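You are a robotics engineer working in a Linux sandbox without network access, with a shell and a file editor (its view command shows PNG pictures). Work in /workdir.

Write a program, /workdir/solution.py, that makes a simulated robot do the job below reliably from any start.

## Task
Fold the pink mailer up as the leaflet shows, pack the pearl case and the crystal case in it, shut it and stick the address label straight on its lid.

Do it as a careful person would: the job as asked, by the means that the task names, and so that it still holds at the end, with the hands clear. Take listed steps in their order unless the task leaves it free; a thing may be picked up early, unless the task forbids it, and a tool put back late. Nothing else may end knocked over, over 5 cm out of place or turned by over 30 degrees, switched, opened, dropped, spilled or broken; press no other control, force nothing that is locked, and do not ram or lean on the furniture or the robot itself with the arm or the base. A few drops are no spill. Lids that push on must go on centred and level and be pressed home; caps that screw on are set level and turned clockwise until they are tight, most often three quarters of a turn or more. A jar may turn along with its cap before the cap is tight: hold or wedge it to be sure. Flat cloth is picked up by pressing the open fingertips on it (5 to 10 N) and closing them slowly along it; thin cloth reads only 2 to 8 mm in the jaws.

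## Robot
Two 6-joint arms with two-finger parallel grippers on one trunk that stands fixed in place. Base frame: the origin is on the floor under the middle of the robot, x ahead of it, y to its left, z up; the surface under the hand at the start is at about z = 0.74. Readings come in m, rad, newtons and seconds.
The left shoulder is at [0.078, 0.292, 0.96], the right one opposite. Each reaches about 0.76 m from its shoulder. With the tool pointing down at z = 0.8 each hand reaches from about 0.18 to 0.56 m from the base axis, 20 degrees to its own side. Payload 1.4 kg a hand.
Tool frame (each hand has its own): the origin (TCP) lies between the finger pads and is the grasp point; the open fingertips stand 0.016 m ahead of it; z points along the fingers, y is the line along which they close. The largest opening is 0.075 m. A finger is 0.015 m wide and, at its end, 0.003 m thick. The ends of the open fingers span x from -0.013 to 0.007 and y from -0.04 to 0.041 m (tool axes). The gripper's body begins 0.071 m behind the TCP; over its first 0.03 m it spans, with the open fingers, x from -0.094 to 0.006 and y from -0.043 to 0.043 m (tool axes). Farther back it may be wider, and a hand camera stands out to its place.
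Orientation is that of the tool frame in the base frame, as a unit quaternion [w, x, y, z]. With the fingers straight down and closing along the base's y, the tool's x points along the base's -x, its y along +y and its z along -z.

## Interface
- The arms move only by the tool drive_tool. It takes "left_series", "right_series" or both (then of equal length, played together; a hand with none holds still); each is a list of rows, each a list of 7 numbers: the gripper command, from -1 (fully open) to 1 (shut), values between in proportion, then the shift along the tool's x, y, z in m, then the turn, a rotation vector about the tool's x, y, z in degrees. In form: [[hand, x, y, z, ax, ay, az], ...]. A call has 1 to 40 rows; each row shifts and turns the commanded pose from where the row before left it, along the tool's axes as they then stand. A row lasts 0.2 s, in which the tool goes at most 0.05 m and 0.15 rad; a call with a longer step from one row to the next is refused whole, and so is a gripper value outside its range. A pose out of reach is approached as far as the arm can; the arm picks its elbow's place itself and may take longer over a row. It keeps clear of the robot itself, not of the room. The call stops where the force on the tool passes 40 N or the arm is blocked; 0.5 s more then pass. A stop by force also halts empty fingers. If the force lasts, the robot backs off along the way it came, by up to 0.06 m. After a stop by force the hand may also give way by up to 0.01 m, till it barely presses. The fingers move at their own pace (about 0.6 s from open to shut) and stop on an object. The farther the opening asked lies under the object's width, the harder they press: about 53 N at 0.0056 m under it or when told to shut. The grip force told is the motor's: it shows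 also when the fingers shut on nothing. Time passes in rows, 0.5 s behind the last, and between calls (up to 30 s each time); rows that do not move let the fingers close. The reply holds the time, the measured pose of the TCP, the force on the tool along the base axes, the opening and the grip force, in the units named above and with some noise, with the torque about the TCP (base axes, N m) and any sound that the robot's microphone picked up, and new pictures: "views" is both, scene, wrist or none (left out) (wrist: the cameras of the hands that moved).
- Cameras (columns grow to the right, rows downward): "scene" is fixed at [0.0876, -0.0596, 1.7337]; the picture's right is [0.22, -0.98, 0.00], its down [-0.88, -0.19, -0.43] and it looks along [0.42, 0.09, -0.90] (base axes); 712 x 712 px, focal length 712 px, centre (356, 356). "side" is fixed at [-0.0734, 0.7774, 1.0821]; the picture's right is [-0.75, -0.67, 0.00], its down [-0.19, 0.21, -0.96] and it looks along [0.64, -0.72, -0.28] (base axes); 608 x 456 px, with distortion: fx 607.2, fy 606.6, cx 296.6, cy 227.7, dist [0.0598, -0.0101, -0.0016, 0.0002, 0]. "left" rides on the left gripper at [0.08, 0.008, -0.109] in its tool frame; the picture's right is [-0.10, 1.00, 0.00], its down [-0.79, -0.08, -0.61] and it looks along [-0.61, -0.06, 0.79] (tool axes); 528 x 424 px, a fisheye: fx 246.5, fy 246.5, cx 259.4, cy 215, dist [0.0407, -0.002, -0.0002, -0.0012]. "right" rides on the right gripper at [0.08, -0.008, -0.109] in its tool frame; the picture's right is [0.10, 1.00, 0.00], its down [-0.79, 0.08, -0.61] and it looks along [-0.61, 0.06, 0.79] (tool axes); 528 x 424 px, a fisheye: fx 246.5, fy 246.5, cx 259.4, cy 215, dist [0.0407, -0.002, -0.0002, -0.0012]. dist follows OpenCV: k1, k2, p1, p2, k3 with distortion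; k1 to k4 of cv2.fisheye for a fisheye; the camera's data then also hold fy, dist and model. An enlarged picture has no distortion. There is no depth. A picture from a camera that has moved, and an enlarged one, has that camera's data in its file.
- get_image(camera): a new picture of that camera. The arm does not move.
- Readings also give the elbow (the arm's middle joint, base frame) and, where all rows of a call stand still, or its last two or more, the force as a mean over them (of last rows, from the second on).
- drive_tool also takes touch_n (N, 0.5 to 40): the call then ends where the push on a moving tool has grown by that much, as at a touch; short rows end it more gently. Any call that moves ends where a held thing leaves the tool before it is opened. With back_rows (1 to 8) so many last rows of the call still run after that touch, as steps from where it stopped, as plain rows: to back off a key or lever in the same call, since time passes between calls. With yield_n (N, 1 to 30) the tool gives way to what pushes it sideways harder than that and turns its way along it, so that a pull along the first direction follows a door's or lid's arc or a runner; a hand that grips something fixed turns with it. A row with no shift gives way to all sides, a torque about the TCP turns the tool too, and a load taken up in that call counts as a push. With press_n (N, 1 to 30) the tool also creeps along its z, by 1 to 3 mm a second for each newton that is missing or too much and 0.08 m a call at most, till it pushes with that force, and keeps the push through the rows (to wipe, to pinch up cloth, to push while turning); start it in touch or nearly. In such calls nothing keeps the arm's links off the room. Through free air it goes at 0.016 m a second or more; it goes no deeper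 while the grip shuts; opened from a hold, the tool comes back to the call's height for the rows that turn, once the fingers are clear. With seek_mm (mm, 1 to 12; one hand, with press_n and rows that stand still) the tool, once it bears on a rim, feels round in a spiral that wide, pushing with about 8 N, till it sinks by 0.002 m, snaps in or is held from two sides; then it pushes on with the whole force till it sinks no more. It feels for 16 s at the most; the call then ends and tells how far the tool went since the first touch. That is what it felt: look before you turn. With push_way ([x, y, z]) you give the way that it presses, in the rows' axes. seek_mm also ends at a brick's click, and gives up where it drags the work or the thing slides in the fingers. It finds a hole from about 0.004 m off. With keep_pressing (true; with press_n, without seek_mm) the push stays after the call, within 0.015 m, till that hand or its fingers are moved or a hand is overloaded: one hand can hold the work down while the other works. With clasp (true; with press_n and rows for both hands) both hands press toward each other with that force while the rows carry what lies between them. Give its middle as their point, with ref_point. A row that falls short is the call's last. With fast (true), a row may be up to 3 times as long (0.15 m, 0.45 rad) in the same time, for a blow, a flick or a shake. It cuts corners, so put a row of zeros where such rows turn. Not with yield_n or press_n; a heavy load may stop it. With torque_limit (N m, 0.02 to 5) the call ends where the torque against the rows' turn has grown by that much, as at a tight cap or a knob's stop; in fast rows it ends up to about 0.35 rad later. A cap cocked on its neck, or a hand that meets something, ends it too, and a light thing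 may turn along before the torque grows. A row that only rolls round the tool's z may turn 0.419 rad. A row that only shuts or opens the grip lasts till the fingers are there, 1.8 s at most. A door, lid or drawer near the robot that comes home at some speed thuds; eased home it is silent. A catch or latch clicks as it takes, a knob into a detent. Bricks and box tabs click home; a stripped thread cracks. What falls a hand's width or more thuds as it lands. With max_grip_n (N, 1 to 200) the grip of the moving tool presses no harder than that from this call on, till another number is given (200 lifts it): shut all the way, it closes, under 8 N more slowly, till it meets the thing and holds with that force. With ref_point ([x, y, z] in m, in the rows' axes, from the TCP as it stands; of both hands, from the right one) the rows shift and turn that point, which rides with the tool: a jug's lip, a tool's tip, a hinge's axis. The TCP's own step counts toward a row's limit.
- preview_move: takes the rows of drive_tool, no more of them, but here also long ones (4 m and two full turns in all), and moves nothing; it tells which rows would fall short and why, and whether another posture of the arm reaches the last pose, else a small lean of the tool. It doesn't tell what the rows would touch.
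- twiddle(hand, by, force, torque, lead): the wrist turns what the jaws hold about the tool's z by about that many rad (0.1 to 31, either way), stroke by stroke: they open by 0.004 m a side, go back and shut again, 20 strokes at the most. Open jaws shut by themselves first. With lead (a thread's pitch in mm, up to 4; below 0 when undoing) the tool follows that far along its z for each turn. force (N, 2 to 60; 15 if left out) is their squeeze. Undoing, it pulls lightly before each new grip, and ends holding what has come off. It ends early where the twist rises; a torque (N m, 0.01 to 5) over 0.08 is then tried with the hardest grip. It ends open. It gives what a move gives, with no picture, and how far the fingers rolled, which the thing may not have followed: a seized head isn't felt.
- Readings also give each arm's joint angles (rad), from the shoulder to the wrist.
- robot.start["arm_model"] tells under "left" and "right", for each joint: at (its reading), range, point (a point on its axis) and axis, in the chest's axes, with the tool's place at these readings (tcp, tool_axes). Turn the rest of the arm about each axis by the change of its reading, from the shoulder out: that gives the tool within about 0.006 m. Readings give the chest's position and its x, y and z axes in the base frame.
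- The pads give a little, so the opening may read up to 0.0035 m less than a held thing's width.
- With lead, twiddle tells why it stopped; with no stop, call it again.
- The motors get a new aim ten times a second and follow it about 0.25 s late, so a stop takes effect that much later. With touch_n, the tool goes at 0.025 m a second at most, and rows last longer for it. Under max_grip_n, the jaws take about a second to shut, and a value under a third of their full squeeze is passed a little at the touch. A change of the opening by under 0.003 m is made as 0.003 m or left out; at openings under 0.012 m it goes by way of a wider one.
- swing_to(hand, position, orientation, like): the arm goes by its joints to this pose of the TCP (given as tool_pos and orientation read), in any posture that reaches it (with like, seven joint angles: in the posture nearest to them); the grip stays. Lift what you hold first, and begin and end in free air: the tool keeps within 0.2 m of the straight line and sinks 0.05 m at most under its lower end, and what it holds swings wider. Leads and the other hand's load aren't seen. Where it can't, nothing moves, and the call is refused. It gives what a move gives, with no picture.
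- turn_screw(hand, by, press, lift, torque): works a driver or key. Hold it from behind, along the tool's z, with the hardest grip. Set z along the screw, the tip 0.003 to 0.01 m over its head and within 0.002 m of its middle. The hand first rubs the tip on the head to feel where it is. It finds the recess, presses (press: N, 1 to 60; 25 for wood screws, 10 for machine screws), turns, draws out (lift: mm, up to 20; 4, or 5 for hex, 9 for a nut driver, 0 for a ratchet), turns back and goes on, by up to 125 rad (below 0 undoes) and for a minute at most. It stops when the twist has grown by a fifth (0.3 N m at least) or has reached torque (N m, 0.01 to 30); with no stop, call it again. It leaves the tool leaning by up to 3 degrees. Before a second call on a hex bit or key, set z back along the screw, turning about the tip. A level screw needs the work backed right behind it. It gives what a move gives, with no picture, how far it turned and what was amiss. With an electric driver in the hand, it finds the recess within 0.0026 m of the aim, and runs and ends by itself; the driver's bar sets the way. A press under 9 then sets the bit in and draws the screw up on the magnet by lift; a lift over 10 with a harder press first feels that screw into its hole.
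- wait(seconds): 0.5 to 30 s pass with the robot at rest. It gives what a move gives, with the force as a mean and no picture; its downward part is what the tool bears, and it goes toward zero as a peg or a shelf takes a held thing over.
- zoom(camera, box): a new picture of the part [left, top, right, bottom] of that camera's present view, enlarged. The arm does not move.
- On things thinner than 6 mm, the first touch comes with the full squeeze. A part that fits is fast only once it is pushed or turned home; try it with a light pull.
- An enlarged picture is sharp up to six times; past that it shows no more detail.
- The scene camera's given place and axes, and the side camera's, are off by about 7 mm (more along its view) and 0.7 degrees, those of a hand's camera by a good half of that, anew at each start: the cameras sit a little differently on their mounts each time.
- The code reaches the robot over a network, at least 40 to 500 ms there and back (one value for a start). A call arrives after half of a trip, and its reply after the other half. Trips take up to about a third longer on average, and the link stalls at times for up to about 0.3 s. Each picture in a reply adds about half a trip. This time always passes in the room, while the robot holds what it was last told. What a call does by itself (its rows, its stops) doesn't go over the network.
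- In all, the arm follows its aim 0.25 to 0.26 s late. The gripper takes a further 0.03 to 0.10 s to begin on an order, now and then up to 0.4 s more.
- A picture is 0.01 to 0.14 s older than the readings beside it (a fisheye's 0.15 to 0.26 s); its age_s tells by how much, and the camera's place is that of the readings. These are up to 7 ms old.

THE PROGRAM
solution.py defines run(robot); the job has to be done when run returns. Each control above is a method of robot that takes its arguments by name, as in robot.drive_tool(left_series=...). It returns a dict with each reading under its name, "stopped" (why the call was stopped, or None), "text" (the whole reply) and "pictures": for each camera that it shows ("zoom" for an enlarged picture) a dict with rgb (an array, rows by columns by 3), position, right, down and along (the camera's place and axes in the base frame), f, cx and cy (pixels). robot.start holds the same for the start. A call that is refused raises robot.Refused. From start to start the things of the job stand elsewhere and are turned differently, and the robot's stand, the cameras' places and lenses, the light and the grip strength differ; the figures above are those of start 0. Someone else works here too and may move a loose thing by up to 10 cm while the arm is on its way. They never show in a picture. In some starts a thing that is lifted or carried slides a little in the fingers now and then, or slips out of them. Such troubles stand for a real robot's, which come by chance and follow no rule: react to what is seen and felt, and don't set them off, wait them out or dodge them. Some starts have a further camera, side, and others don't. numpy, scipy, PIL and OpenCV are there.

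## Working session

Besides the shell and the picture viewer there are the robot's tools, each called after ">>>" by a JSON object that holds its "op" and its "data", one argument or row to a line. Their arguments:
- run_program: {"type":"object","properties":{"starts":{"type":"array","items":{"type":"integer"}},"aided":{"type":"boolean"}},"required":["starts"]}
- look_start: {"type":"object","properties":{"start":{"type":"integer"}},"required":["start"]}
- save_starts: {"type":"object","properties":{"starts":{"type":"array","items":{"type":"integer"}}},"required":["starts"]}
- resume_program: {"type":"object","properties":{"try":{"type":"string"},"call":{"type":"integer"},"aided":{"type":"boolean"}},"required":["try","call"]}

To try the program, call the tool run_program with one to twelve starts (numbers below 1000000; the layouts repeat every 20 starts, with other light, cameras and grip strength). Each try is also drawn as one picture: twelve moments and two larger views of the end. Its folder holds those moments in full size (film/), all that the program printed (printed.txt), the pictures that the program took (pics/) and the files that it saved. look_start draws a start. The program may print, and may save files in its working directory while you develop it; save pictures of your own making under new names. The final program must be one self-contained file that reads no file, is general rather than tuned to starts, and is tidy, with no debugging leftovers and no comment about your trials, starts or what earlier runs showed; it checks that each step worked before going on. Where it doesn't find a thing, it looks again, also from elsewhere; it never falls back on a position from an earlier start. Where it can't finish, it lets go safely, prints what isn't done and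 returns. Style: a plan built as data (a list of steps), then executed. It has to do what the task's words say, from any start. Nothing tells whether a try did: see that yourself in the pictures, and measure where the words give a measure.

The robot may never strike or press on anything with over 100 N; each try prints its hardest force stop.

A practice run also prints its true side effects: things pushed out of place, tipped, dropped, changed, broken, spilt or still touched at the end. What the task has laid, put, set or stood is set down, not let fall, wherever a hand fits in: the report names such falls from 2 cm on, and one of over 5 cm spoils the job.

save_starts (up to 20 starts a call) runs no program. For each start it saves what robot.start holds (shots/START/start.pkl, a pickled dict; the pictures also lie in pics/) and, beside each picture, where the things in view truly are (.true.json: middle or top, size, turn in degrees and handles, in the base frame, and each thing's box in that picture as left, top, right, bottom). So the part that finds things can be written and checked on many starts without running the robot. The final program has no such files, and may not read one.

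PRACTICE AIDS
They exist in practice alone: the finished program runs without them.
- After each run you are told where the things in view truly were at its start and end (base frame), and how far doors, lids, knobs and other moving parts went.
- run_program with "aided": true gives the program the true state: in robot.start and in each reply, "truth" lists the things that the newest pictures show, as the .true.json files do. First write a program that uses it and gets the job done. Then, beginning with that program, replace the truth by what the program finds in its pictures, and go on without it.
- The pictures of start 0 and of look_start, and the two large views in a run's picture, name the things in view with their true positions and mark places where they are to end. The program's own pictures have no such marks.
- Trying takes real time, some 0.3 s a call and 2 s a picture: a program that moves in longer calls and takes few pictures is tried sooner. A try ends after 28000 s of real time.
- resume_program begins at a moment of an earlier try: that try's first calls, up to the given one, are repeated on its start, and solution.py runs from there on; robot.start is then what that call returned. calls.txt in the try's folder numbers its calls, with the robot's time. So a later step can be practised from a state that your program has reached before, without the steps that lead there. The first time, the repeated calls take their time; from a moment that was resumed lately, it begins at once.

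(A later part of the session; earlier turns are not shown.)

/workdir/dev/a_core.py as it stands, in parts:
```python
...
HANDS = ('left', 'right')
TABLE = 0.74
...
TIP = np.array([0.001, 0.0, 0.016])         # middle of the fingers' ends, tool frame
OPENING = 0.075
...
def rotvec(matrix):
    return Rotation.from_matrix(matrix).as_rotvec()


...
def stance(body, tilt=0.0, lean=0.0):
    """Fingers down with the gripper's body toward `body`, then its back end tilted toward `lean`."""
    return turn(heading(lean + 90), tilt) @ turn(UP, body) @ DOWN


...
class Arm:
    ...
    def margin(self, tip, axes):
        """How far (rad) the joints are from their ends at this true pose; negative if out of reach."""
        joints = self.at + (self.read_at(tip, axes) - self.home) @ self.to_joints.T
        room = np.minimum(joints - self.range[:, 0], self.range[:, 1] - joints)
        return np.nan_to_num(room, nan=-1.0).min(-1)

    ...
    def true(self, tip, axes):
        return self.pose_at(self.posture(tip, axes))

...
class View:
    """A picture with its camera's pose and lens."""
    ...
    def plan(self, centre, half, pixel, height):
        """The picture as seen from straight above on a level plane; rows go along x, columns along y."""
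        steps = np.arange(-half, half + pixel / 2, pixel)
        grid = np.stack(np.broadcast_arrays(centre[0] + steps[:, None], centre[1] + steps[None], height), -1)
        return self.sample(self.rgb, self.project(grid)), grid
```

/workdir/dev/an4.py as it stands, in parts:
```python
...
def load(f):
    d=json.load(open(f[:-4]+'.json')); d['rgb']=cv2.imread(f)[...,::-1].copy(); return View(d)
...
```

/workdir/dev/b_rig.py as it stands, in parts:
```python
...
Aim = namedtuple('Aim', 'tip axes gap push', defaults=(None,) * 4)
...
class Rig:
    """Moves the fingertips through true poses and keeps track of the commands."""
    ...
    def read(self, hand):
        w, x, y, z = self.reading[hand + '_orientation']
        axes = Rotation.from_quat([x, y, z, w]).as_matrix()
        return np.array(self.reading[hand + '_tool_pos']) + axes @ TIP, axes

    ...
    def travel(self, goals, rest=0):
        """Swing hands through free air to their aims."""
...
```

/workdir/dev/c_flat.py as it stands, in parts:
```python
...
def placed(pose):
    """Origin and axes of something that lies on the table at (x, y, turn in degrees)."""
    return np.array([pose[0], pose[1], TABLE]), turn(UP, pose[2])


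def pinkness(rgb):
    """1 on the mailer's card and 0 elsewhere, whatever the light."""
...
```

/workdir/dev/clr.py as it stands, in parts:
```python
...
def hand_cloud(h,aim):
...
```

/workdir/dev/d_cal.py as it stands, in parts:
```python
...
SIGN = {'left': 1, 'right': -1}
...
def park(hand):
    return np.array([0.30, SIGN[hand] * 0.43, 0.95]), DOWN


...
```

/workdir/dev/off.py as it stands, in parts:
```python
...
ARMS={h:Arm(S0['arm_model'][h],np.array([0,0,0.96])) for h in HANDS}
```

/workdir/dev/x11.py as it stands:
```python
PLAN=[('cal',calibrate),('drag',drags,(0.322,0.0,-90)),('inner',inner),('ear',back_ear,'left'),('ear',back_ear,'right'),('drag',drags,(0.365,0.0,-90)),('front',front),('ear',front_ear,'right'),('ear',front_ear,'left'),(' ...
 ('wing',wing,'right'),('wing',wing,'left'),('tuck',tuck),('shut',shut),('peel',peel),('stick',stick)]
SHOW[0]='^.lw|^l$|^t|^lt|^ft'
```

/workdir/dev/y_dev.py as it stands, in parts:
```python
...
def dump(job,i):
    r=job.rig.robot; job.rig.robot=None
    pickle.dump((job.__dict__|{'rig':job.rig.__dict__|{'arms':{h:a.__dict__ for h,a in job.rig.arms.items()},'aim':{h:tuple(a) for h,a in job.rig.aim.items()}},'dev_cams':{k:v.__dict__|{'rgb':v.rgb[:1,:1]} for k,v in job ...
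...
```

```bash
cd /workdir/dev; cat off.py t_dl.py t_map.py t_beam.py clr.py mont; python3 -c "
import json
d=json.load(open('/workdir/shots/7/pics/000_scene.true.json'))
for t in d['things']: print({k:v for k,v in t.items() if k not in('box',)})
" | cut -c1-330; ls ../shots/7/pics
```

```text
import glob,pickle,os
os.chdir('/workdir/dev')
exec(''.join(open(f).read() for f in sorted(glob.glob('[a-s]_*.py'))))
np.set_printoptions(precision=4,suppress=True,linewidth=220)
def log(*a): print(*a)
S0=pickle.load(open('/workdir/shots/0/start.pkl','rb'))
ARMS={h:Arm(S0['arm_model'][h],np.array([0,0,0.96])) for h in HANDS}
exec(open('off.py').read()); SIGN={'left':1,'right':-1}; exec(open('clr.py').read())
X,Y=np.eye(3)[:2]
job=Job.__new__(Job); job.pose=np.array([0.381,0,-90.])
def ridge(h,rho,lam,tau,g,x,y,z):
    s=-1 if h=='left' else 1
    return job.aim((s*x,y,z),turn(Y,s*tau)@pointing(s*rho,lam,180),g,s*X+Y)
def ear_hold(wall,lean,gap,r=21,y=73): return job.aim(on_panel('right back ear',np.array([89.4+r,y,0.8]),{'back':wall,'right back ear':90}),pointing(0,lean,180),gap)
AN={'front':85,'back':90}
for k in HANDS: AN|={k+' front ear':90,k+' back ear':90}
AN|={'left outer':90,'left top':60,'left inner':120}
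SK=[h+' '+n for h in HANDS for n in('outer','top','inner','front ear','back ear')]
def hh(A,n=4): return worst([{k:v for k,v in clear(job.pose,A,AN,SK).items() if ':' not in k}],lim=60,n=n)
exec(open('off.py').read())
ims=[]
for i in range(20):
    S=pickle.load(open(f'/workdir/shots/{i}/start.pkl','rb')); v=View(S['pictures']['scene'])
    px=0.0035; plan,grid=v.plan((0.45,0),0.6,px,TABLE); im=np.ascontiguousarray(plan[::-1,::-1,::-1])
    n=im.shape[0]; P=lambda p:np.round(np.c_[(0.6-p[:,1])/px,(1.05-p[:,0])/px]).astype(np.int32)
    for xb,col in((0.365,(0,255,0)),):
        o,a=placed((xb,0,-90)); cv2.polylines(im,[P(o[:2]+OUTLINE@a[:2,:2].T)],True,col,1)
    cv2.polylines(im,[P(np.array([[.17,-.43],[.17,.43]]))],False,(0,0,255),1)
    im=im[40:290]; cv2.putText(im,str(i),(4,16),0,0.6,(0,255,255),2); ims.append(im)
cv2.imwrite('/workdir/view/m.png',np.vstack([np.hstack(ims[i:i+4]) for i in range(0,20,4)]))
from a_core import *
import pickle
def S(s): return pickle.load(open(f'/workdir/shots/{s}/start.pkl','rb'))
def ray(v,u): return v.position,unit(v.axes@np.r_[(np.array(u)-v.centre)/v.focal,1])
def tri(rs):
    A=sum(np.eye(3)-np.outer(d,d) for p,d in rs); return np.linalg.solve(A,sum((np.eye(3)-np.outer(d,d))@p for p,d in rs))
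V=lambda s,c:View(S(s)['pictures'][c])
print(tri([ray(V(0,'side'),(385,323)),ray(V(1,'scene'),(794-712,447)),ray(V(2,'scene'),(669,955-712))]))
print(tri([ray(V(1,'scene'),(772-712,585)),ray(V(6,'scene'),(71,1255-712)),ray(V(7,'scene'),(1324-712,757-712))]))
ims=[]
for s in range(20):
    v=V(s,'scene'); im,_=v.plan((0.42,0),0.55,0.003,0.74); im=np.ascontiguousarray(im[::-1,::-1,::-1])[30:-30]
    for x in (0.2,0.4,0.6,0.8): cv2.line(im,(0,int((0.97-x)/0.003)-30),(8,int((0.97-x)/0.003)-30),(0,255,255))
    cv2.putText(im,str(s),(12,16),0,0.6,(0,255,255),2); ims.append(im)
cv2.imwrite('/workdir/view/m.png',np.vstack([np.hstack(ims[i:i+5]) for i in range(0,20,5)]))
# offline clearance tool
from scipy.spatial import cKDTree
def _box(x,y,z,s=6):
    g=[np.linspace(a,b,max(2,int(abs(b-a)/s)+1)) for a,b in(x,y,z)]; P=np.stack(np.meshgrid(*g,indexing='ij'),-1); m=np.ones(P.shape[:3],bool); m[1:-1,1:-1,1:-1]=False; return P[m]
def _cyl(a,b,r,s=7):
    a,b=np.array(a,float),np.array(b,float); d=unit(b-a); u=unit(np.cross(d,[0.3,0.5,0.8])); v=np.cross(d,u); t=np.linspace(0,6.283,int(6.283*r/s)+3)[:,None]; ring=np.cos(t)*u+np.sin(t)*v
    return np.vstack([p+r*ring for p in np.linspace(a,b,int(np.linalg.norm(b-a)/s)+2)]+[p+q*r*ring for p in(a,b) for q in(0.3,0.65)])
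def hand_cloud(h,aim):
    g=aim.gap*500; f=[]
    for z in np.arange(0,88,3.0):
        x0=np.interp(z,[0,52,72,90],[-5,-55,-93,-93]); t=np.interp(z,[0,25,45,72,90],[2,7,14,26,27])
        for s in(-1,1): f+=[(x,s*(g+y),-z) for x in np.linspace(x0,7,int((7-x0)/5)+2) for y in((0,t) if z<72 else (0,min(t,max(43-g,8))))]
    f=np.array(f); P={'tip':f[f[:,2]>-30],'fin':f[f[:,2]<=-30],'plate':_box((-93,6),(-43,43),(-108,-88)),'motor':_cyl((-43,0,-105),(-43,0,-210),28),
      'cam':np.vstack([_cyl((-10,0,-138),(80,0,-138),6),_box((73,97),(-12+8*SIGN[h],12+8*SIGN[h]),(-147,-120))])}
    P={k:aim.tip+v@aim.axes.T/1000 for k,v in P.items()}
    pts,_=ARMS[h].chain(ARMS[h].posture(aim.tip,aim.axes))
    if not np.isnan(pts[1]).any():
        ax=unit(np.cross(np.cross(UP,unit((pts[0]-ARMS[h].foot)*[1,1,0])),pts[3]-pts[2])); ax=-ax
        P['wrist']=np.vstack([_cyl(pts[3]*1000,(pts[3]+ax*0.1)*1000,33),_cyl(pts[3]*1000,pts[2]*1000,36)])/1000; P['fore']=_cyl(pts[2]*1000,pts[1]*1000,36,12)/1000
    return P
_FL={}
for n,(_,_,_,o) in PANELS.items():
    o=np.array(o,np.float32); g=np.stack(np.meshgrid(*[np.linspace(a,b,int((b-a)/2.5)+2) for a,b in zip(o.min(0),o.max(0))]),-1).reshape(-1,2)
    _FL[n]=np.array([(*p,0.8) for p in g if cv2.pointPolygonTest(o,(float(p[0]),float(p[1])),True)>-0.1])
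BEAM=cKDTree(np.vstack([_box((50,170),(-430,430),(800,885),8),_box((0,90),(-200,200),(885,1150),10)])/1000)
def clear(pose,aims,angles,skip=()):
    """{what: mm}; skip = panels that fingers may touch"""
    o,a=placed(pose); M=fold(angles); out={}; C={h:hand_cloud(h,m) for h,m in aims.items()}
    T={n:cKDTree(o+(p@M[n][0].T+M[n][1])@a.T/1000) for n,p in _FL.items()}
    for h,parts in C.items():
        out[h[0]+':reach']=ARMS[h].margin(aims[h].tip,aims[h].axes)*100
        for k,p in parts.items():
            out[f'{h[0]}:{k}-beam']=BEAM.query(p,distance_upper_bound=0.06)[0].min()*1000-15
            if k!='tip': out[f'{h[0]}:{k}-table']=(p[:,2].min()-TABLE)*1000
            for n,t in T.items():
                if not(k in('tip','fin') and (n in skip or (h,n) in skip)): out[f'{h[0]}:{k}-{n}']=t.query(p,distance_upper_bound=0.04)[0].min()*1000
    if len(C)==2:
        for k,p in C['left'].items():
            t=cKDTree(p)
            for j,q in C['right'].items(): out[f'{k}-{j}']=t.query(q,distance_upper_bound=0.07)[0].min()*1000-15
    return out
def worst(seq,lim=14,n=7):
    W={}
    for i,c in enumerate(seq):
        for k,v in c.items():
            if v<W.get(k,(lim,))[0]: W[k]=(v,i)
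    return '  '.join(f'{k} {v:.0f}@{i}' for k,(v,i) in sorted(W.items(),key=lambda t:t[1])[:n]) or 'clear'
#!/usr/bin/env python3
"""mont RUN cols size n1 n2 ... : montage of pictures by call number (RUN '-' = newest) -> view/m.png"""
import sys,glob,cv2,numpy as np,os
run=sys.argv[1]
run=sorted(glob.glob('/workdir/runs/*'),key=os.path.getmtime)[-1] if run=='-' else glob.glob('/workdir/runs/'+run+'*')[0]
cols,size=int(sys.argv[2]),int(sys.argv[3]); fs=[]
for a in sys.argv[4:]:
    fs+=sorted(glob.glob(f'{run}/pics/{int(a):03d}_*.png') if a.isdigit() else (glob.glob(f'{run}/pics/*{a}*.png') or glob.glob(f'{run}/{a}*.png') or glob.glob(f'{run}/{a}*.jpg')))
ims=[]
for f in fs:
    im=cv2.imread(f); k=size/im.shape[1]; im=cv2.resize(im,None,fx=k,fy=k,interpolation=cv2.INTER_AREA)
    im=im[:,:size]
    cv2.putText(im,os.path.basename(f)[:-4],(3,14),0,0.45,(0,255,255),1); ims.append(im)
rows=[]
for i in range(0,len(ims),cols):
    r=ims[i:i+cols]; H=max(x.shape[0] for x in r); R=np.zeros((H,size*cols,3),np.uint8)
    for j,x in enumerate(r): R[:x.shape[0],j*size:j*size+x.shape[1]]=x
    rows.append(R)
cv2.imwrite('/workdir/view/m.png',np.vstack(rows)); print(run,len(ims))
{'name': 'pink mailer', 'centre': [0.25, -0.116, 0.741], 'size': [0.184, 0.104, 0.002], 'yaw': -114.0, 'tilt': 0, 'foot_top_z': [0.74, 0.742]}
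{'name': 'pearl case', 'centre': [0.266, 0.149, 0.748], 'size': [0.07, 0.042, 0.016], 'yaw': -55.0, 'tilt': 0, 'foot_top_z': [0.74, 0.756]}
{'name': 'pink mailer inside', 'top': [0.253, -0.117, 0.742], 'size': [0.142, 0.078], 'yaw': -114.0}
{'name': 'crystal case', 'centre': [0.412, 0.093, 0.748], 'size': [0.056, 0.046, 0.016], 'yaw': -143.0, 'tilt': 0, 'foot_top_z': [0.74, 0.756]}
{'name': 'address label', 'centre': [0.459, -0.461, 0.815], 'size': [0.06, 0.08, 0.0], 'yaw': -64.0, 'tilt': 0, 'foot_top_z': [0.815, 0.816]}
{'name': 'pink mailer left outer wall', 'centre': [0.299, -0.007, 0.741], 'moves': 'turns', 'axis': [0.91, -0.41, 0.0], 'pivot': [0.287, -0.032, 0.741], 'now': -0.0, 'shut_open': [90.0, 0.0]}
{'name': 'pink mailer left wall top', 'centre': [0.311, 0.021, 0.741], 'moves': 'turns', 'axis': [0.91, -0.41, 0.0], 'pivot': [0.31, 0.018, 0.741], 'now': 0.0, 'shut_open': [90.0, 0.0]}
{'name': 'pink mailer left front ear', 'centre': [0.224, 0.018, 0.741], 'handles': [[0.235, 0.033, 0.741]], 'moves': 'turns', 'axis': [0.91, -0.41, 0.0], 'pivot': [0.213, -0.002, 0.741], 'now': -0.0, 'shut_open': [90.0, 0.0]}
{'name': 'pink mailer left inner wall', 'centre': [0.323, 0.048, 0.741], 'handles': [[0.331, 0.065, 0.741]], 'moves': 'turns', 'axis': [0.91, -0.41, 0.0], 'pivot': [0.312, 0.023, 0.741], 'now': 0.0, 'shut_open': [90.0, 0.0]}
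{'name': 'pink mailer left back ear', 'centre': [0.367, -0.045, 0.741], 'handles': [[0.37, -0.028, 0.741]], 'moves': 'turns', 'axis': [0.91, -0.41, 0.0], 'pivot': [0.359, -0.067, 0.741], 'now': 0.0, 'shut_open': [90.0, 0.0]}
{'name': 'pink mailer front wall', 'centre': [0.178, -0.083, 0.741], 'moves': 'turns', 'axis': [0.41, 0.91, 0.0], 'pivot': [0.202, -0.094, 0.741], 'now': 0.0, 'shut_open': [90.0, 0.0]}
{'name': 'pink mailer right back ear', 'centre': [0.275, -0.25, 0.741], 'handles': [[0.265, -0.264, 0.741]], 'moves': 'turns', 'axis': [-0.91, 0.41, 0.0], 'pivot': [0.287, -0.23, 0.741], 'now': 0.0, 'shut_open': [90.0, 0.0]}
{'name': 'pink mailer right lid wing', 'centre': [0.353, -0.274, 0.741], 'handles': [[0.356, -0.295, 0.741]], 'moves': 'turns', 'axis': [-0.91, 0.41, 0.0], 'pivot': [0.359, -0.255, 0.741], 'now': 0.0, 'shut_open': [90.0, 0.0]}
{'name': 'pink mailer back wall', 'centre': [0.323, -0.148, 0.741], 'moves': 'turns', 'axis': [-0.41, -0.91, 0.0], 'pivot': [0.298, -0.137, 0.741], 'now': -0.0, 'shut_open': [90.0, 0.0]}
{'name': 'pink mailer lid', 'centre': [0.394, -0.18, 0.741], 'moves': 'turns', 'axis': [-0.41, -0.91, 0.0], 'pivot': [0.347, -0.159, 0.741], 'now': -0.0, 'shut_open': [90.0, 0.0]}
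{'name': 'pink mailer right outer wall', 'centre': [0.201, -0.225, 0.741], 'moves': 'turns', 'axis': [-0.91, 0.41, 0.0], 'pivot': [0.212, -0.2, 0.741], 'now': -0.0, 'shut_open': [90.0, 0.0]}
000_left.json
000_left.png
000_left.true.json
000_right.json
000_right.png
000_right.true.json
000_scene.json
000_scene.png
000_scene.true.json
000_side.json
000_side.png
000_side.true.json
```

```bash
cd /workdir/dev; cat > t_leaf.py <<'E'
exec(open('off.py').read())
ims=[]
for i in (7,4,2,17,3,13):
    S=pickle.load(open(f'/workdir/shots/{i}/start.pkl','rb')); ims.append(cv2.resize(S['pictures']['scene']['rgb'][...,::-1],(520,520),interpolation=cv2.INTER_AREA))
cv2.imwrite('/workdir/view/m.png',np.vstack([np.hstack(ims[:3]),np.hstack(ims[3:])]))
E
python3 t_leaf.py; grep -l leaflet ../shots/*/pics/*.true.json | head -3; ls ../runs | tail -3; ls ../runs/057*; cat ../runs/057*/calls.txt | tail -3
```

```text
055_start15
056_start15
057_start15
calls.txt
film
film.png
log.txt
pics
printed.txt
rec.pkl
solution.py
370 933.4 s drive_tool
371 933.6 s zoom
372 935.5 s drive_tool
```

View /workdir/view/m.png

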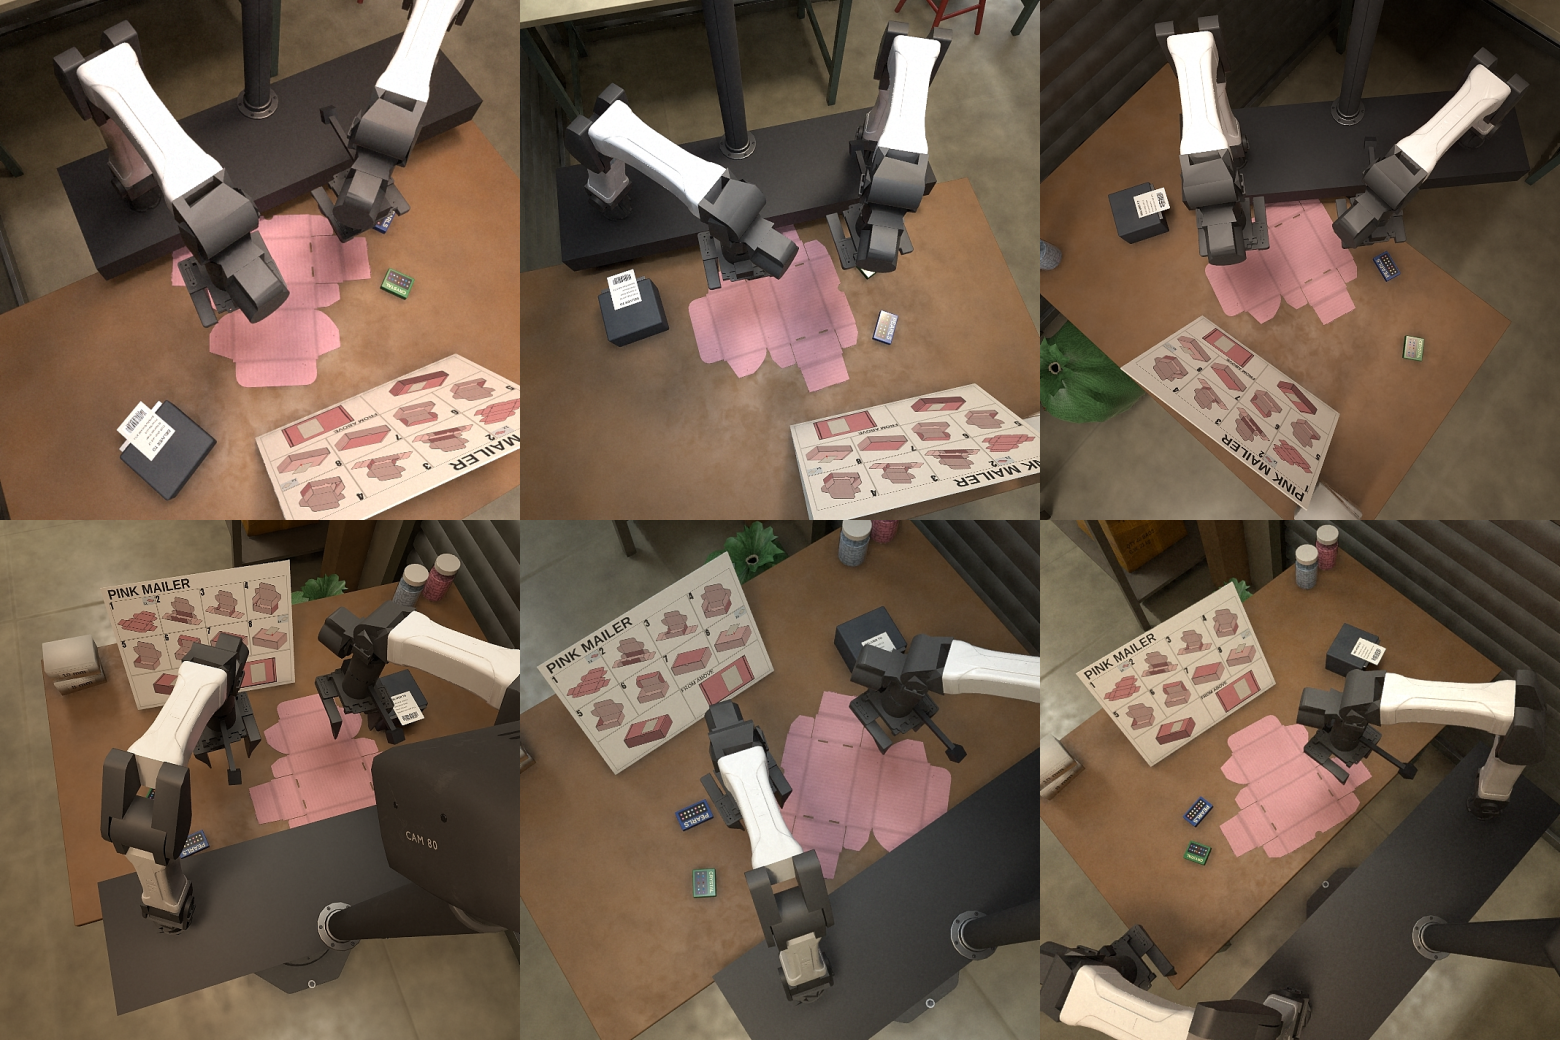

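```bash
cd /workdir/dev; cat > x_rec.py <<'E'
AIMS=[]; _rows=Rig.rows; _J=[None]; _TR=[0]
def rows(s,h,track):
    o,a=placed(_J[0].pose)
    if not _TR[0]: AIMS.extend((_J[1],h,a.T@(t.tip-o),a.T@t.axes,t.gap) for t in track)
    pickle.dump(AIMS,open('/workdir/dev/aims.pkl','wb')); return _rows(s,h,track)
Rig.rows=rows; _tr=Rig.travel
def tr(s,*a,**k):
    _TR[0]=1; _tr(s,*a,**k); _TR[0]=0
Rig.travel=tr
def W(i,f):
    def g(job,*a):
        _J[:]=[job,i]
        if f is drags: job.pose=np.array(a[0]); return
        if i==10: job.pose=np.array([0.381,0,-90])
        return f(job,*a)
    return g
PLAN=[(n,W(i,f),*a) for i,(n,f,*a) in enumerate(PLAN)]
E
./bld -r 026 1 x_base.py x11.py x_rec.py && ./dry; cat > t_st.py <<'E'
exec(open('off.py').read())
A=pickle.load(open('aims.pkl','rb'))
names={2:'inner',3:'lear',4:'rear',6:'front',7:'rfe',8:'lfe',9:'back',10:'lside',11:'swap',12:'rside',14:'wing',15:'wing',16:'tuck',17:'shut',19:'stick'}
def m(step,pose):
    o,a=placed(pose); r=9
    for h in HANDS:
        S=[t for t in A if t[0]==step and t[1]==h]
        if S: r=min(r,ARMS[h].margin(o+np.array([t[2] for t in S])@a.T,a@np.array([t[3] for t in S])).min())
    return r
xs=np.arange(0.28,0.441,0.01)
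print('          ',' '.join(f'{x*1000:4.0f}' for x in xs))
for s,n in names.items(): print(f'{s:2d} {n:7s}',' '.join(f'{m(s,(x,0,-90))*100:4.0f}' for x in xs))
E
python3 t_st.py
```

```text
resume: try 026_start15 call 49
built 62914
dry ok
            280  290  300  310  320  330  340  350  360  370  380  390  400  410  420  430  440
 2 inner     18   17   15   13   11    9    6    4    1   -2   -6  -11  -17  -26 -100 -100 -100
 3 lear      21   18   15   11    7    1   -6 -100 -100 -100 -100 -100 -100 -100 -100 -100 -100
 4 rear      21   18   15   11    7    1   -7 -100 -100 -100 -100 -100 -100 -100 -100 -100 -100
 6 front     47   44   41   38   35   32   28   25   21   17   12    8    2   -4  -13 -100 -100
 7 rfe       14   17   21   25   28   32   36   40   44   48   52   57   61   65   69   74   78
 8 lfe       14   17   21   25   28   32   36   40   44   48   52   56   61   65   69   74   78
 9 back      42   44   46   47   44   40   36   32   28   22   15    5 -100 -100 -100 -100 -100
10 lside      3    7   11   15   19   23   27   32   36   40   44   48   52   57   61   65   70
11 swap      22   25   28   31   34   37   40   43   47   50   54   57   61   65   68   72   76
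12 rside      3    7   11   15   19   23   28   32   36   40   44   48   53   57   61   66   70
14 wing      62   61   60   59   57   56   54   53   51   49   47   44   42   39   36   33   30
15 wing      62   61   60   59   57   56   54   53   51   49   47   44   42   39   36   33   30
16 tuck      31   31   32   32   33   34   35   36   37   39   37   34   30   25   20   13 -100
17 shut      45   43   42   40   37   35   32   29   26   23   20   16   12    7    1 -100 -100
19 stick     47   46   45   43   41   40   38   36   33   28   23   15 -100 -100 -100 -100 -100
```

```bash
cd /workdir/dev; cat > x12.py <<'E'
def probe(job):
    rig=job.rig; rig.travel({h:park(h) for h in HANDS}); out=[]; rng=np.random.default_rng(0)
    cases=[('left',0.0,0.745,0,0,0,0.0),('left',0.0,0.745,-90,0,0,0.06),('left',0.05,0.745,-90,12,180,0.0),('left',0.05,0.76,0,32,180,0.0),('right',-0.1,0.76,0,52,180,0.0),('left',0.12,0.76,-90,38,90,0.045),('right',-0.35,0.81,0,35,180,0.03),('right',-0.35,0.81,0,15,180,0.03)]
    for i in range(70):
        h=HANDS[i%2]; s=SIGN[h]; cases.append((h,s*rng.uniform(-0.05,0.42),rng.choice([0.745,0.76,0.81]),s*rng.uniform(-100,40),rng.uniform(0,45),s*rng.uniform(60,220),rng.choice([0,0.03,0.06])))
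    for i,(h,y,z,b,t,l,g) in enumerate(cases):
        R=stance(b,t,l); tip,axes=rig.read(h); rows=[]
        for x in [0.42]+list(np.arange(0.39,0.157,-0.006)):
            p=np.array([x,y,z]); rows.append([1-2*g/OPENING,*(axes.T@(p-R@TIP-tip+axes@TIP)),*np.degrees(rotvec(axes.T@R))]); tip,axes=p,R
        rep=rig.robot.preview_move(**{h+'_series':[[float(v) for v in r] for r in rows]})
        out.append(((h,y,z,b,t,l,g),rep['text']))
    pickle.dump(out,open('probe.pkl','wb'))
PLAN=[('probe',probe)]
E
./bld x12.py
```

```text
built 39842
```

>>> {"op": "run_program", "data": {
  "starts": [15]
}}

```text
start 15: the program ran to its end; ended at 29 s after 81 calls; force stops 0; side effects: none; picture: runs/058_start15/film.png
truly, at the start (base frame, m): pink mailer middle [0.354, 0.019, 0.741], turned -81.0 degrees; pearl case middle [0.572, 0.284, 0.748], turned 77.0 degrees; pink mailer inside top [0.358, 0.019, 0.742], turned -81.0 degrees; crystal case middle [0.456, 0.288, 0.748], turned 117.0 degrees; address label middle [0.562, -0.215, 0.815], turned -54.0 degrees; pink mailer right front ear middle [0.294, -0.104, 0.741], turned to -0.0 degrees (shut 90.0, open 0.0); pink mailer right outer wall middle [0.372, -0.1, 0.741], turned to -0.0 degrees (shut 90.0, open 0.0); pink mailer right wall top middle [0.377, -0.129, 0.741], turned to 0.0 degrees (shut 90.0, open 0.0); pink mailer right inner wall middle [0.382, -0.158, 0.741], turned to 0.0 degrees (shut 90.0, open 0.0); pink mailer front wall middle [0.276, 0.006, 0.741], turned to 0.0 degrees (shut 90.0, open 0.0); pink mailer right back ear middle [0.448, -0.08, 0.741], turned to 0.0 degrees (shut 90.0, open 0.0); pink mailer back wall middle [0.433, 0.031, 0.741], turned to -0.0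 degrees (shut 90.0, open 0.0); pink mailer left inner wall middle [0.327, 0.196, 0.741], turned to 0.0 degrees (shut 90.0, open 0.0); pink mailer left wall top middle [0.331, 0.166, 0.741], turned to 0.0 degrees (shut 90.0, open 0.0); pink mailer left outer wall middle [0.336, 0.137, 0.741], turned to -0.0 degrees (shut 90.0, open 0.0); pink mailer right lid wing middle [0.527, -0.058, 0.741], turned to 0.0 degrees (shut 90.0, open 0.0)
truly, at the end (base frame, m): pink mailer middle [0.354, 0.019, 0.741], turned -81.0 degrees; pearl case middle [0.572, 0.284, 0.748], turned 77.0 degrees; pink mailer inside top [0.358, 0.019, 0.742], turned -81.0 degrees; crystal case middle [0.456, 0.288, 0.748], turned 117.0 degrees; address label middle [0.562, -0.215, 0.815], turned -54.0 degrees; pink mailer left inner wall middle [0.327, 0.196, 0.741], turned to 0.0 degrees (shut 90.0, open 0.0); pink mailer left wall top middle [0.331, 0.166, 0.741], turned to 0.0 degrees (shut 90.0, open 0.0); pink mailer right inner wall middle [0.382, -0.158, 0.741], turned to 0.0 degrees (shut 90.0, open 0.0); pink mailer left outer wall middle [0.336, 0.137, 0.741], turned to -0.0 degrees (shut 90.0, open 0.0); pink mailer right wall top middle [0.377, -0.129, 0.741], turned to 0.0 degrees (shut 90.0, open 0.0); pink mailer left back ear middle [0.414, 0.141, 0.741], turned to 0.0 degrees (shut 90.0, open 0.0); pink mailer left front ear middle [0.26, 0.117, 0.741], turned to -0.0 degrees (shut 90.0, open 0.0); pink mailer right front ear middle [0.294, -0.104, 0.741], turned to -0.0 degrees (shut 90.0, open 0.0); pink mailer right outer wall middle [0.372, -0.1, 0.741], turned to -0.0 degrees (shut 90.0, open 0.0); pink mailer left lid wing middle [0.495, 0.144, 0.741], turned to 0.0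 degrees (shut 90.0, open 0.0); label feeder middle [0.596, -0.189, 0.777], turned -54.0 degrees
truly, parts that move: pink mailer right front ear turns from 90 (shut) to 0 (open) degrees: -0 at the start, -0 to -0 on the way, -0 at the end; pink mailer right outer wall turns from 90 (shut) to 0 (open) degrees: -0 at the start, -0 to -0 on the way, -0 at the end; pink mailer right wall top turns from 90 (shut) to 0 (open) degrees: 0 at the start, 0 to 0 on the way, 0 at the end; pink mailer right inner wall turns from 90 (shut) to 0 (open) degrees: 0 at the start, 0 to 0 on the way, 0 at the end; pink mailer front wall turns from 90 (shut) to 0 (open) degrees: 0 at the start, 0 to 0 on the way, 0 at the end; pink mailer right back ear turns from 90 (shut) to 0 (open) degrees: 0 at the start, 0 to 0 on the way, 0 at the end; pink mailer back wall turns from 90 (shut) to 0 (open) degrees: -0 at the start, -0 to -0 on the way, -0 at the end; pink mailer left inner wall turns from 90 (shut) to 0 (open) degrees: 0 at the start, 0 to 0 on the way, 0 at the end
```

```bash
cd /workdir/dev; python3 -c "
import pickle
P=pickle.load(open('../runs/058_start15/probe.pkl','rb'))
for c,t in P[:3]+P[9:11]: print(c,t[:700]); print()
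"
```

```text
('left', 0.0, 0.745, 0, 0, 0, 0.0) left hand would fall short: row 40 (row 40: the arm would meet the robot's body; short by 0.007 m and 0.0 rad; no clear posture reaches the last pose from here; it does with the tool turned by [0.0, 0.262, 0.0] rad about the base axes)

('left', 0.0, 0.745, -90, 0, 0, 0.06) left hand would fall short: row 30, 31, 32, 33, 34, 35, 36, 37, 38, 39, 40 (row 30: the arm would meet the robot's body; short by 0.004 m and 0.0 rad; no clear posture reaches the last pose from here)

('left', 0.05, 0.745, -90, 12, 180, 0.0) left hand would fall short: row 28, 29, 30, 31, 32, 33, 34, 35, 36, 37, 38, 39, 40 (row 28: the arm would meet the robot's body; short by 0.009 m and 0.0 rad; no clear posture reaches the last pose from here)

('right', -0.3789951213205292, np.float64(0.76), -2.129518537759779, 24.46312461594403, -209.6115878060429, np.float64(0.03)) right hand would fall short: row 17, 18, 19, 20, 21, 22, 23, 24, 25, 26, 27, 28, 29, 30, 31, 32, 33, 34, 35, 36, 37, 38, 39, 40 (row 17: the arm would meet the robot's body; short by 0.009 m and 0.0 rad; no clear posture reaches the last pose from here)

('left', 0.3334511704371201, np.float64(0.81), 20.03659872225971, 1.511350888745896, 176.74487142879104, np.float64(0.0)) left hand would fall short: row 30, 31, 32, 33, 34, 35, 36, 37, 38, 39, 40 (row 30: the arm would meet the robot's body; short by 0.004 m and 0.0 rad; no clear posture reaches the last pose from here)
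```

```bash
cd /workdir/dev; cat > t_bm.py <<'E'
exec(open('off.py').read()); exec(open('clr.py').read())
P=pickle.load(open('../runs/058_start15/probe.pkl','rb')); xs=[0.42]+list(np.arange(0.39,0.157,-0.006)); D=[]
for c,t in P:
    m=re.search(r'\(row (\d+): ([^;]*); short by ([\d.]+)',t)
    if not m: print('none',np.round(c[1:],2),t[:80]); continue
    if 'meet the robot' not in m[2] or int(m[1])<2: print('other',np.round(c[1:],2),m[1],m[2]); continue
    h,y,z,b,tl,l,g=c; x=xs[int(m[1])-1]+float(m[3]); a=Aim(np.array([x,y,z]),stance(b,tl,l),g); C=hand_cloud(h,a); D.append((h,a,c))
    o={}
    for k,p in C.items():
        d=np.maximum(np.maximum([0.0,-0.43,0.80]-p,p-[0.17,0.43,0.885]),0); i=np.linalg.norm(d,axis=1).argmin(); o[k]=(np.linalg.norm(d[i]),p[i])
    k=min(o,key=lambda k:o[k][0])
    if len(D)<200: print(h[0],f'x{x*1000:.0f} y{y*1000:.0f} z{z*1000:.0f} b{b:.0f} t{tl:.0f} l{l:.0f} g{g*1000:.0f}',k,f'{o[k][0]*1000:.0f}',(o[k][1]*1000).round().astype(int))
pickle.dump([(h,tuple(a),c) for h,a,c in D],open('beam.pkl','wb'))
E
python3 t_bm.py
```

```text
l x169 y0 z745 b0 t0 l0 g0 fin 0 [167   0 802]
l x226 y0 z745 b-90 t0 l0 g60 fin 1 [171 -58 814]
l x243 y50 z745 b-90 t12 l180 g0 plate 8 [178 -43 842]
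l x323 y50 z760 b0 t32 l180 g0 cam 0 [168  46 836]
r x320 y-100 z760 b0 t52 l180 g0 cam 0 [ 170 -102  802]
l x226 y120 z760 b-90 t38 l90 g45 fin 9 [179 133 838]
r x307 y-350 z810 b0 t35 l180 g30 cam 0 [ 170 -355  879]
r x208 y-350 z810 b0 t15 l180 g30 fin 10 [ 180 -365  886]
l x235 y249 z760 b-94 t1 l190 g0 plate 14 [184 160 867]
r x309 y-379 z760 b-2 t24 l-210 g30 cam 0 [ 170 -369  864]
l x226 y333 z810 b20 t2 l177 g0 plate 36 [203 372 897]
r x273 y-33 z745 b24 t13 l-128 g60 cam 0 [169 -92 870]
l x315 y-37 z745 b-6 t29 l158 g0 cam 0 [168  -9 831]
r x314 y-130 z760 b-37 t31 l-164 g60 cam 0 [ 167 -109  850]
l x255 y274 z810 b-81 t32 l144 g30 plate 0 [169 298 885]
r x302 y-96 z760 b-25 t42 l-117 g30 cam 0 [ 169 -158  853]
l x278 y219 z745 b-17 t15 l123 g0 cam 0 [165 273 868]
r x193 y-368 z745 b13 t4 l-193 g0 cam 0 [ 168 -375  879]
l x203 y320 z745 b23 t3 l114 g0 cam 0 [169 319 883]
r x180 y-21 z810 b-11 t10 l-68 g30 tip 0 [170 -36 808]
l x228 y140 z810 b-87 t26 l108 g0 plate 3 [173 179 882]
r x202 y-266 z810 b-32 t16 l-77 g0 plate 10 [ 180 -322  887]
l x295 y246 z810 b-38 t43 l140 g60 cam 0 [167 345 860]
other [  -0.15    0.81  -39.31   42.7  -133.61    0.03] 28 joint 3 at its end (1 is at the shoulder)
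l x292 y306 z760 b-26 t35 l126 g30 cam 0 [167 399 834]
r x215 y-295 z810 b-30 t5 l-177 g60 fin 5 [ 175 -339  875]
other [  0.39   0.81 -97.94  38.86 216.99   0.06] 22 joint 3 at its end (1 is at the shoulder)
r x321 y-400 z760 b-36 t40 l-192 g0 cam 0 [ 168 -351  817]
l x283 y176 z745 b12 t42 l103 g0 cam 0 [170 266 841]
r x202 y-203 z760 b-30 t2 l-177 g30 cam 0 [ 125 -184  884]
l x191 y239 z760 b1 t1 l181 g0 cam 0 [117 234 879]
r x209 y-191 z810 b91 t38 l-71 g60 fin 0 [ 170 -239  868]
l x208 y112 z745 b35 t25 l101 g30 plate 0 [170 185 827]
r x228 y-64 z745 b68 t6 l-106 g60 fin 3 [173 -56 814]
l x227 y225 z810 b13 t25 l106 g30 cam 23 [114 269 908]
r x300 y-144 z760 b12 t43 l-119 g60 cam 0 [ 169 -234  828]
l x199 y210 z745 b19 t7 l125 g30 cam 0 [169 210 879]
r x216 y-378 z810 b-15 t19 l-193 g0 plate 6 [ 172 -411  891]
l x238 y-45 z745 b-89 t29 l104 g30 plate 12 [182 -78 879]
r x208 y-280 z760 b82 t39 l-70 g60 fin 0 [ 170 -325  826]
l x324 y129 z760 b-32 t44 l184 g30 cam 0 [168 164 816]
r x225 y-95 z810 b-21 t40 l-142 g0 plate 0 [ 168 -176  872]
l x229 y112 z760 b-56 t8 l201 g60 cam 0 [168 164 882]
r x325 y-332 z745 b-34 t42 l-180 g60 cam 0 [ 166 -301  801]
l x256 y355 z810 b-80 t30 l174 g0 plate 0 [167 340 884]
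r x221 y-29 z810 b-27 t25 l-153 g30 fin 0 [169 -76 864]
l x197 y41 z810 b-27 t4 l217 g30 fin 0 [170   7 873]
r x330 y-219 z760 b-8 t44 l-154 g0 cam 0 [ 167 -259  805]
l x180 y100 z810 b-6 t9 l152 g0 tip 0 [170  96 830]
r x251 y-233 z810 b90 t22 l-179 g60 plate 3 [ 172 -240  887]
l x209 y33 z810 b-91 t33 l74 g30 fin 9 [179  79 873]
r x313 y-136 z810 b34 t41 l-183 g60 cam 0 [ 169 -178  877]
l x231 y380 z745 b-90 t3 l199 g0 plate 12 [182 384 851]
r x233 y-248 z810 b77 t30 l-111 g30 plate 3 [ 173 -287  886]
l x232 y284 z745 b-29 t36 l75 g30 cam 0 [170 396 843]
r x301 y-222 z745 b-13 t22 l-218 g0 cam 0 [ 169 -190  854]
l x307 y36 z745 b12 t22 l190 g60 cam 0 [169  16 848]
r x196 y-233 z810 b-28 t3 l-194 g30 fin 0 [ 169 -262  872]
l x307 y129 z760 b39 t35 l138 g0 cam 0 [169 136 864]
r x265 y-149 z745 b88 t32 l-186 g60 motor 0 [168 -91 851]
l x230 y326 z810 b12 t10 l118 g0 cam 35 [121 344 920]
r x216 y-146 z760 b84 t18 l-60 g30 fin 16 [ 186 -169  834]
other [  0.3    0.74 -80.55  31.67 191.38   0.06] 24 joint 3 at its end (1 is at the shoulder)
r x313 y-411 z745 b41 t44 l-216 g60 cam 0 [ 168 -408  834]
l x301 y187 z760 b28 t21 l198 g60 cam 0 [169 142 863]
r x203 y-280 z810 b-7 t26 l-75 g0 tip 26 [ 196 -281  810]
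l x205 y134 z810 b-33 t19 l128 g0 fin 0 [170 136 881]
r x232 y-226 z810 b-31 t31 l-192 g0 plate 0 [ 165 -253  884]
other [  0.37   0.76 -94.37  32.02 151.04   0.03] 20 joint 6 at its end (1 is at the shoulder)
r x203 y-338 z810 b-14 t45 l-116 g30 fin 0 [ 169 -411  832]
l x301 y30 z745 b5 t20 l154 g30 cam 0 [170  43 857]
r x234 y-10 z745 b61 t9 l-198 g60 cam 0 [169 -76 881]
l x200 y215 z745 b26 t4 l171 g30 fin 0 [170 251 830]
r x186 y-104 z760 b6 t16 l-113 g0 fin 0 [ 170 -100  825]
l x198 y394 z760 b-28 t1 l86 g0 cam 0 [132 427 879]
r x270 y-365 z745 b22 t10 l-149 g60 cam 0 [ 169 -406  875]
l x317 y-44 z745 b0 t29 l158 g60 cam 0 [170 -26 833]
r x207 y15 z760 b20 t18 l-219 g0 plate 0 [168  75 852]
```

```bash
cd /workdir/dev
df -h /workdir | tail -1; du -sh ../runs; ls ../runs | awk -F_ '{print $2}' | sort | uniq -c | tr '\n' ' '; cat > t_wood.py <<'E'
exec(open('off.py').read())
def chroma(rgb):
    s=cv2.GaussianBlur(rgb.astype(np.float32),(0,0),1.0); r,g,b=np.moveaxis(s,-1,0); t=r+g+b+15
    return (r-g)/t,(g-b)/t,t/3
ims=[]
for i in range(20):
    S=pickle.load(open(f'/workdir/shots/{i}/start.pkl','rb')); row=[]
    for c in('scene','left','right'):
        v=View(S['pictures'][c]); plan,grid=v.plan((0.45,0),0.5,0.005,TABLE); a,b,t=chroma(plan); pk,_=pinkness(plan)
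        near=(np.hypot(grid[...,0]-0.42,grid[...,1])<0.35)&(a>0.06)&(b>0.04)&(t>30)
        m=pk>0.9
        row.append(f"{c[0]} wood {np.median(a[near]):.2f},{np.median(b[near]):.2f},{np.median(t[near]):3.0f} pink {np.median(a[m]):.2f},{np.median(b[m]):.2f},{np.median(t[m]):3.0f}")
    print(i,' | '.join(row))
E
python3 t_wood.py
```

```text
/dev/vda        252G  2.4G   79G   3% /
846M	../runs
      5 start0       3 start14      51 start15       2 start16       1 start35 0 s wood 0.10,0.08,105 pink 0.11,-0.00,178 | l wood 0.11,0.09,100 pink 0.10,-0.00,181 | r wood 0.11,0.09,117 pink 0.10,-0.00,196
1 s wood 0.13,0.09,102 pink 0.14,0.01,157 | l wood 0.12,0.10,110 pink 0.12,0.01,180 | r wood 0.13,0.09,119 pink 0.12,-0.00,190
2 s wood 0.11,0.09, 97 pink 0.13,0.01,147 | l wood 0.12,0.10,103 pink 0.12,0.01,168 | r wood 0.13,0.10, 91 pink 0.13,0.01,162
3 s wood 0.09,0.08, 91 pink 0.10,-0.00,139 | l wood 0.10,0.09, 91 pink 0.11,0.00,162 | r wood 0.10,0.09,111 pink 0.10,-0.00,181
4 s wood 0.08,0.07,120 pink 0.11,-0.01,158 | l wood 0.11,0.09, 98 pink 0.12,-0.00,152 | r wood 0.09,0.08, 94 pink 0.10,-0.01,145
5 s wood 0.10,0.08, 95 pink 0.12,0.00,157 | l wood 0.11,0.09,114 pink 0.11,0.00,196 | r wood 0.11,0.09, 91 pink 0.11,-0.00,156
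6 s wood 0.12,0.08, 99 pink 0.13,0.00,146 | l wood 0.12,0.09,110 pink 0.12,-0.00,172 | r wood 0.12,0.09, 95 pink 0.12,0.00,151
7 s wood 0.12,0.09,132 pink 0.13,0.00,166 | l wood 0.10,0.09,127 pink 0.11,-0.00,173 | r wood 0.12,0.10,116 pink 0.12,0.00,169
8 s wood 0.08,0.08, 96 pink 0.11,-0.01,147 | l wood 0.10,0.09,100 pink 0.10,-0.01,179 | r wood 0.09,0.08,104 pink 0.10,-0.01,177
9 s wood 0.12,0.08,107 pink 0.14,0.01,139 | l wood 0.13,0.10,105 pink 0.14,0.01,150 | r wood 0.12,0.09,102 pink 0.13,0.00,147
10 s wood 0.09,0.09,102 pink 0.11,0.01,153 | l wood 0.11,0.09,135 pink 0.12,0.01,200 | r wood 0.10,0.09,121 pink 0.10,0.00,194
11 s wood 0.09,0.08,118 pink 0.11,-0.01,180 | l wood 0.11,0.09,110 pink 0.11,-0.01,179 | r wood 0.08,0.08,102 pink 0.08,-0.02,168
12 s wood 0.10,0.08,100 pink 0.11,0.00,153 | l wood 0.10,0.09,112 pink 0.11,0.00,177 | r wood 0.10,0.09,115 pink 0.11,0.01,193
13 s wood 0.10,0.09,109 pink 0.12,0.01,173 | l wood 0.13,0.10,107 pink 0.12,0.01,183 | r wood 0.11,0.09,117 pink 0.11,0.00,202
14 s wood 0.11,0.09, 88 pink 0.12,0.01,132 | l wood 0.13,0.10,101 pink 0.14,0.02,160 | r wood 0.10,0.10,108 pink 0.10,0.00,178
15 s wood 0.09,0.07,113 pink 0.10,-0.02,177 | l wood 0.10,0.09,136 pink 0.09,-0.00,218 | r wood 0.10,0.09,123 pink 0.10,-0.01,204
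16 s wood 0.11,0.08,101 pink 0.13,0.01,139 | l wood 0.13,0.10,108 pink 0.13,0.01,174 | r wood 0.11,0.09,130 pink 0.11,-0.00,191
17 s wood 0.11,0.09, 84 pink 0.14,0.02,140 | l wood 0.10,0.09,125 pink 0.11,0.01,199 | r wood 0.12,0.10,105 pink 0.12,0.01,180
18 s wood 0.10,0.08, 92 pink 0.13,0.01,132 | l wood 0.13,0.10, 88 pink 0.14,0.02,135 | r wood 0.10,0.10, 94 pink 0.11,0.01,153
19 s wood 0.08,0.08,111 pink 0.11,-0.00,151 | l wood 0.10,0.09,121 pink 0.10,-0.01,185 | r wood 0.09,0.10, 99 pink 0.10,0.00,154
```

```bash
cd /workdir/dev; cat > t_wood2.py <<'E'
exec(open('off.py').read())
def chroma(rgb):
    s=cv2.GaussianBlur(rgb.astype(np.float32),(0,0),1.0); r,g,b=np.moveaxis(s,-1,0); t=r+g+b+15
    return np.stack([(r-g)/t,(g-b)/t],-1),t/3
ims=[]
for i,c in ((4,'scene'),(7,'scene'),(2,'scene'),(3,'scene'),(17,'left'),(11,'right'),(15,'side'),(8,'left')):
    S=pickle.load(open(f'/workdir/shots/{i}/start.pkl','rb'))
    v=View(S['pictures'][c]); plan,grid=v.plan((0.45,0),0.55,0.003,TABLE); ch,t=chroma(plan)
    near=(np.hypot(grid[...,0]-0.42,grid[...,1])<0.35)&(ch[...,0]>0.05)&(ch[...,1]>0.045)&(t>30); w=np.median(ch[near],0); d=ch-w+[0.105,0.087]
    im=np.zeros_like(plan); im[...,2]=np.clip(d[...,0]*1800,0,255); im[...,1]=np.clip((d[...,1]+0.03)*1800,0,255); im[...,0]=np.clip(-d[...,0]*1800,0,255)
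    ims.append(np.hstack([plan[::-1,::-1,::-1],im[::-1,::-1]])[40:-40])
cv2.imwrite('/workdir/view/m.png',np.vstack([np.hstack(ims[i:i+2]) for i in range(0,8,2)]))
E
python3 t_wood2.py
```

```text
(no output)
```

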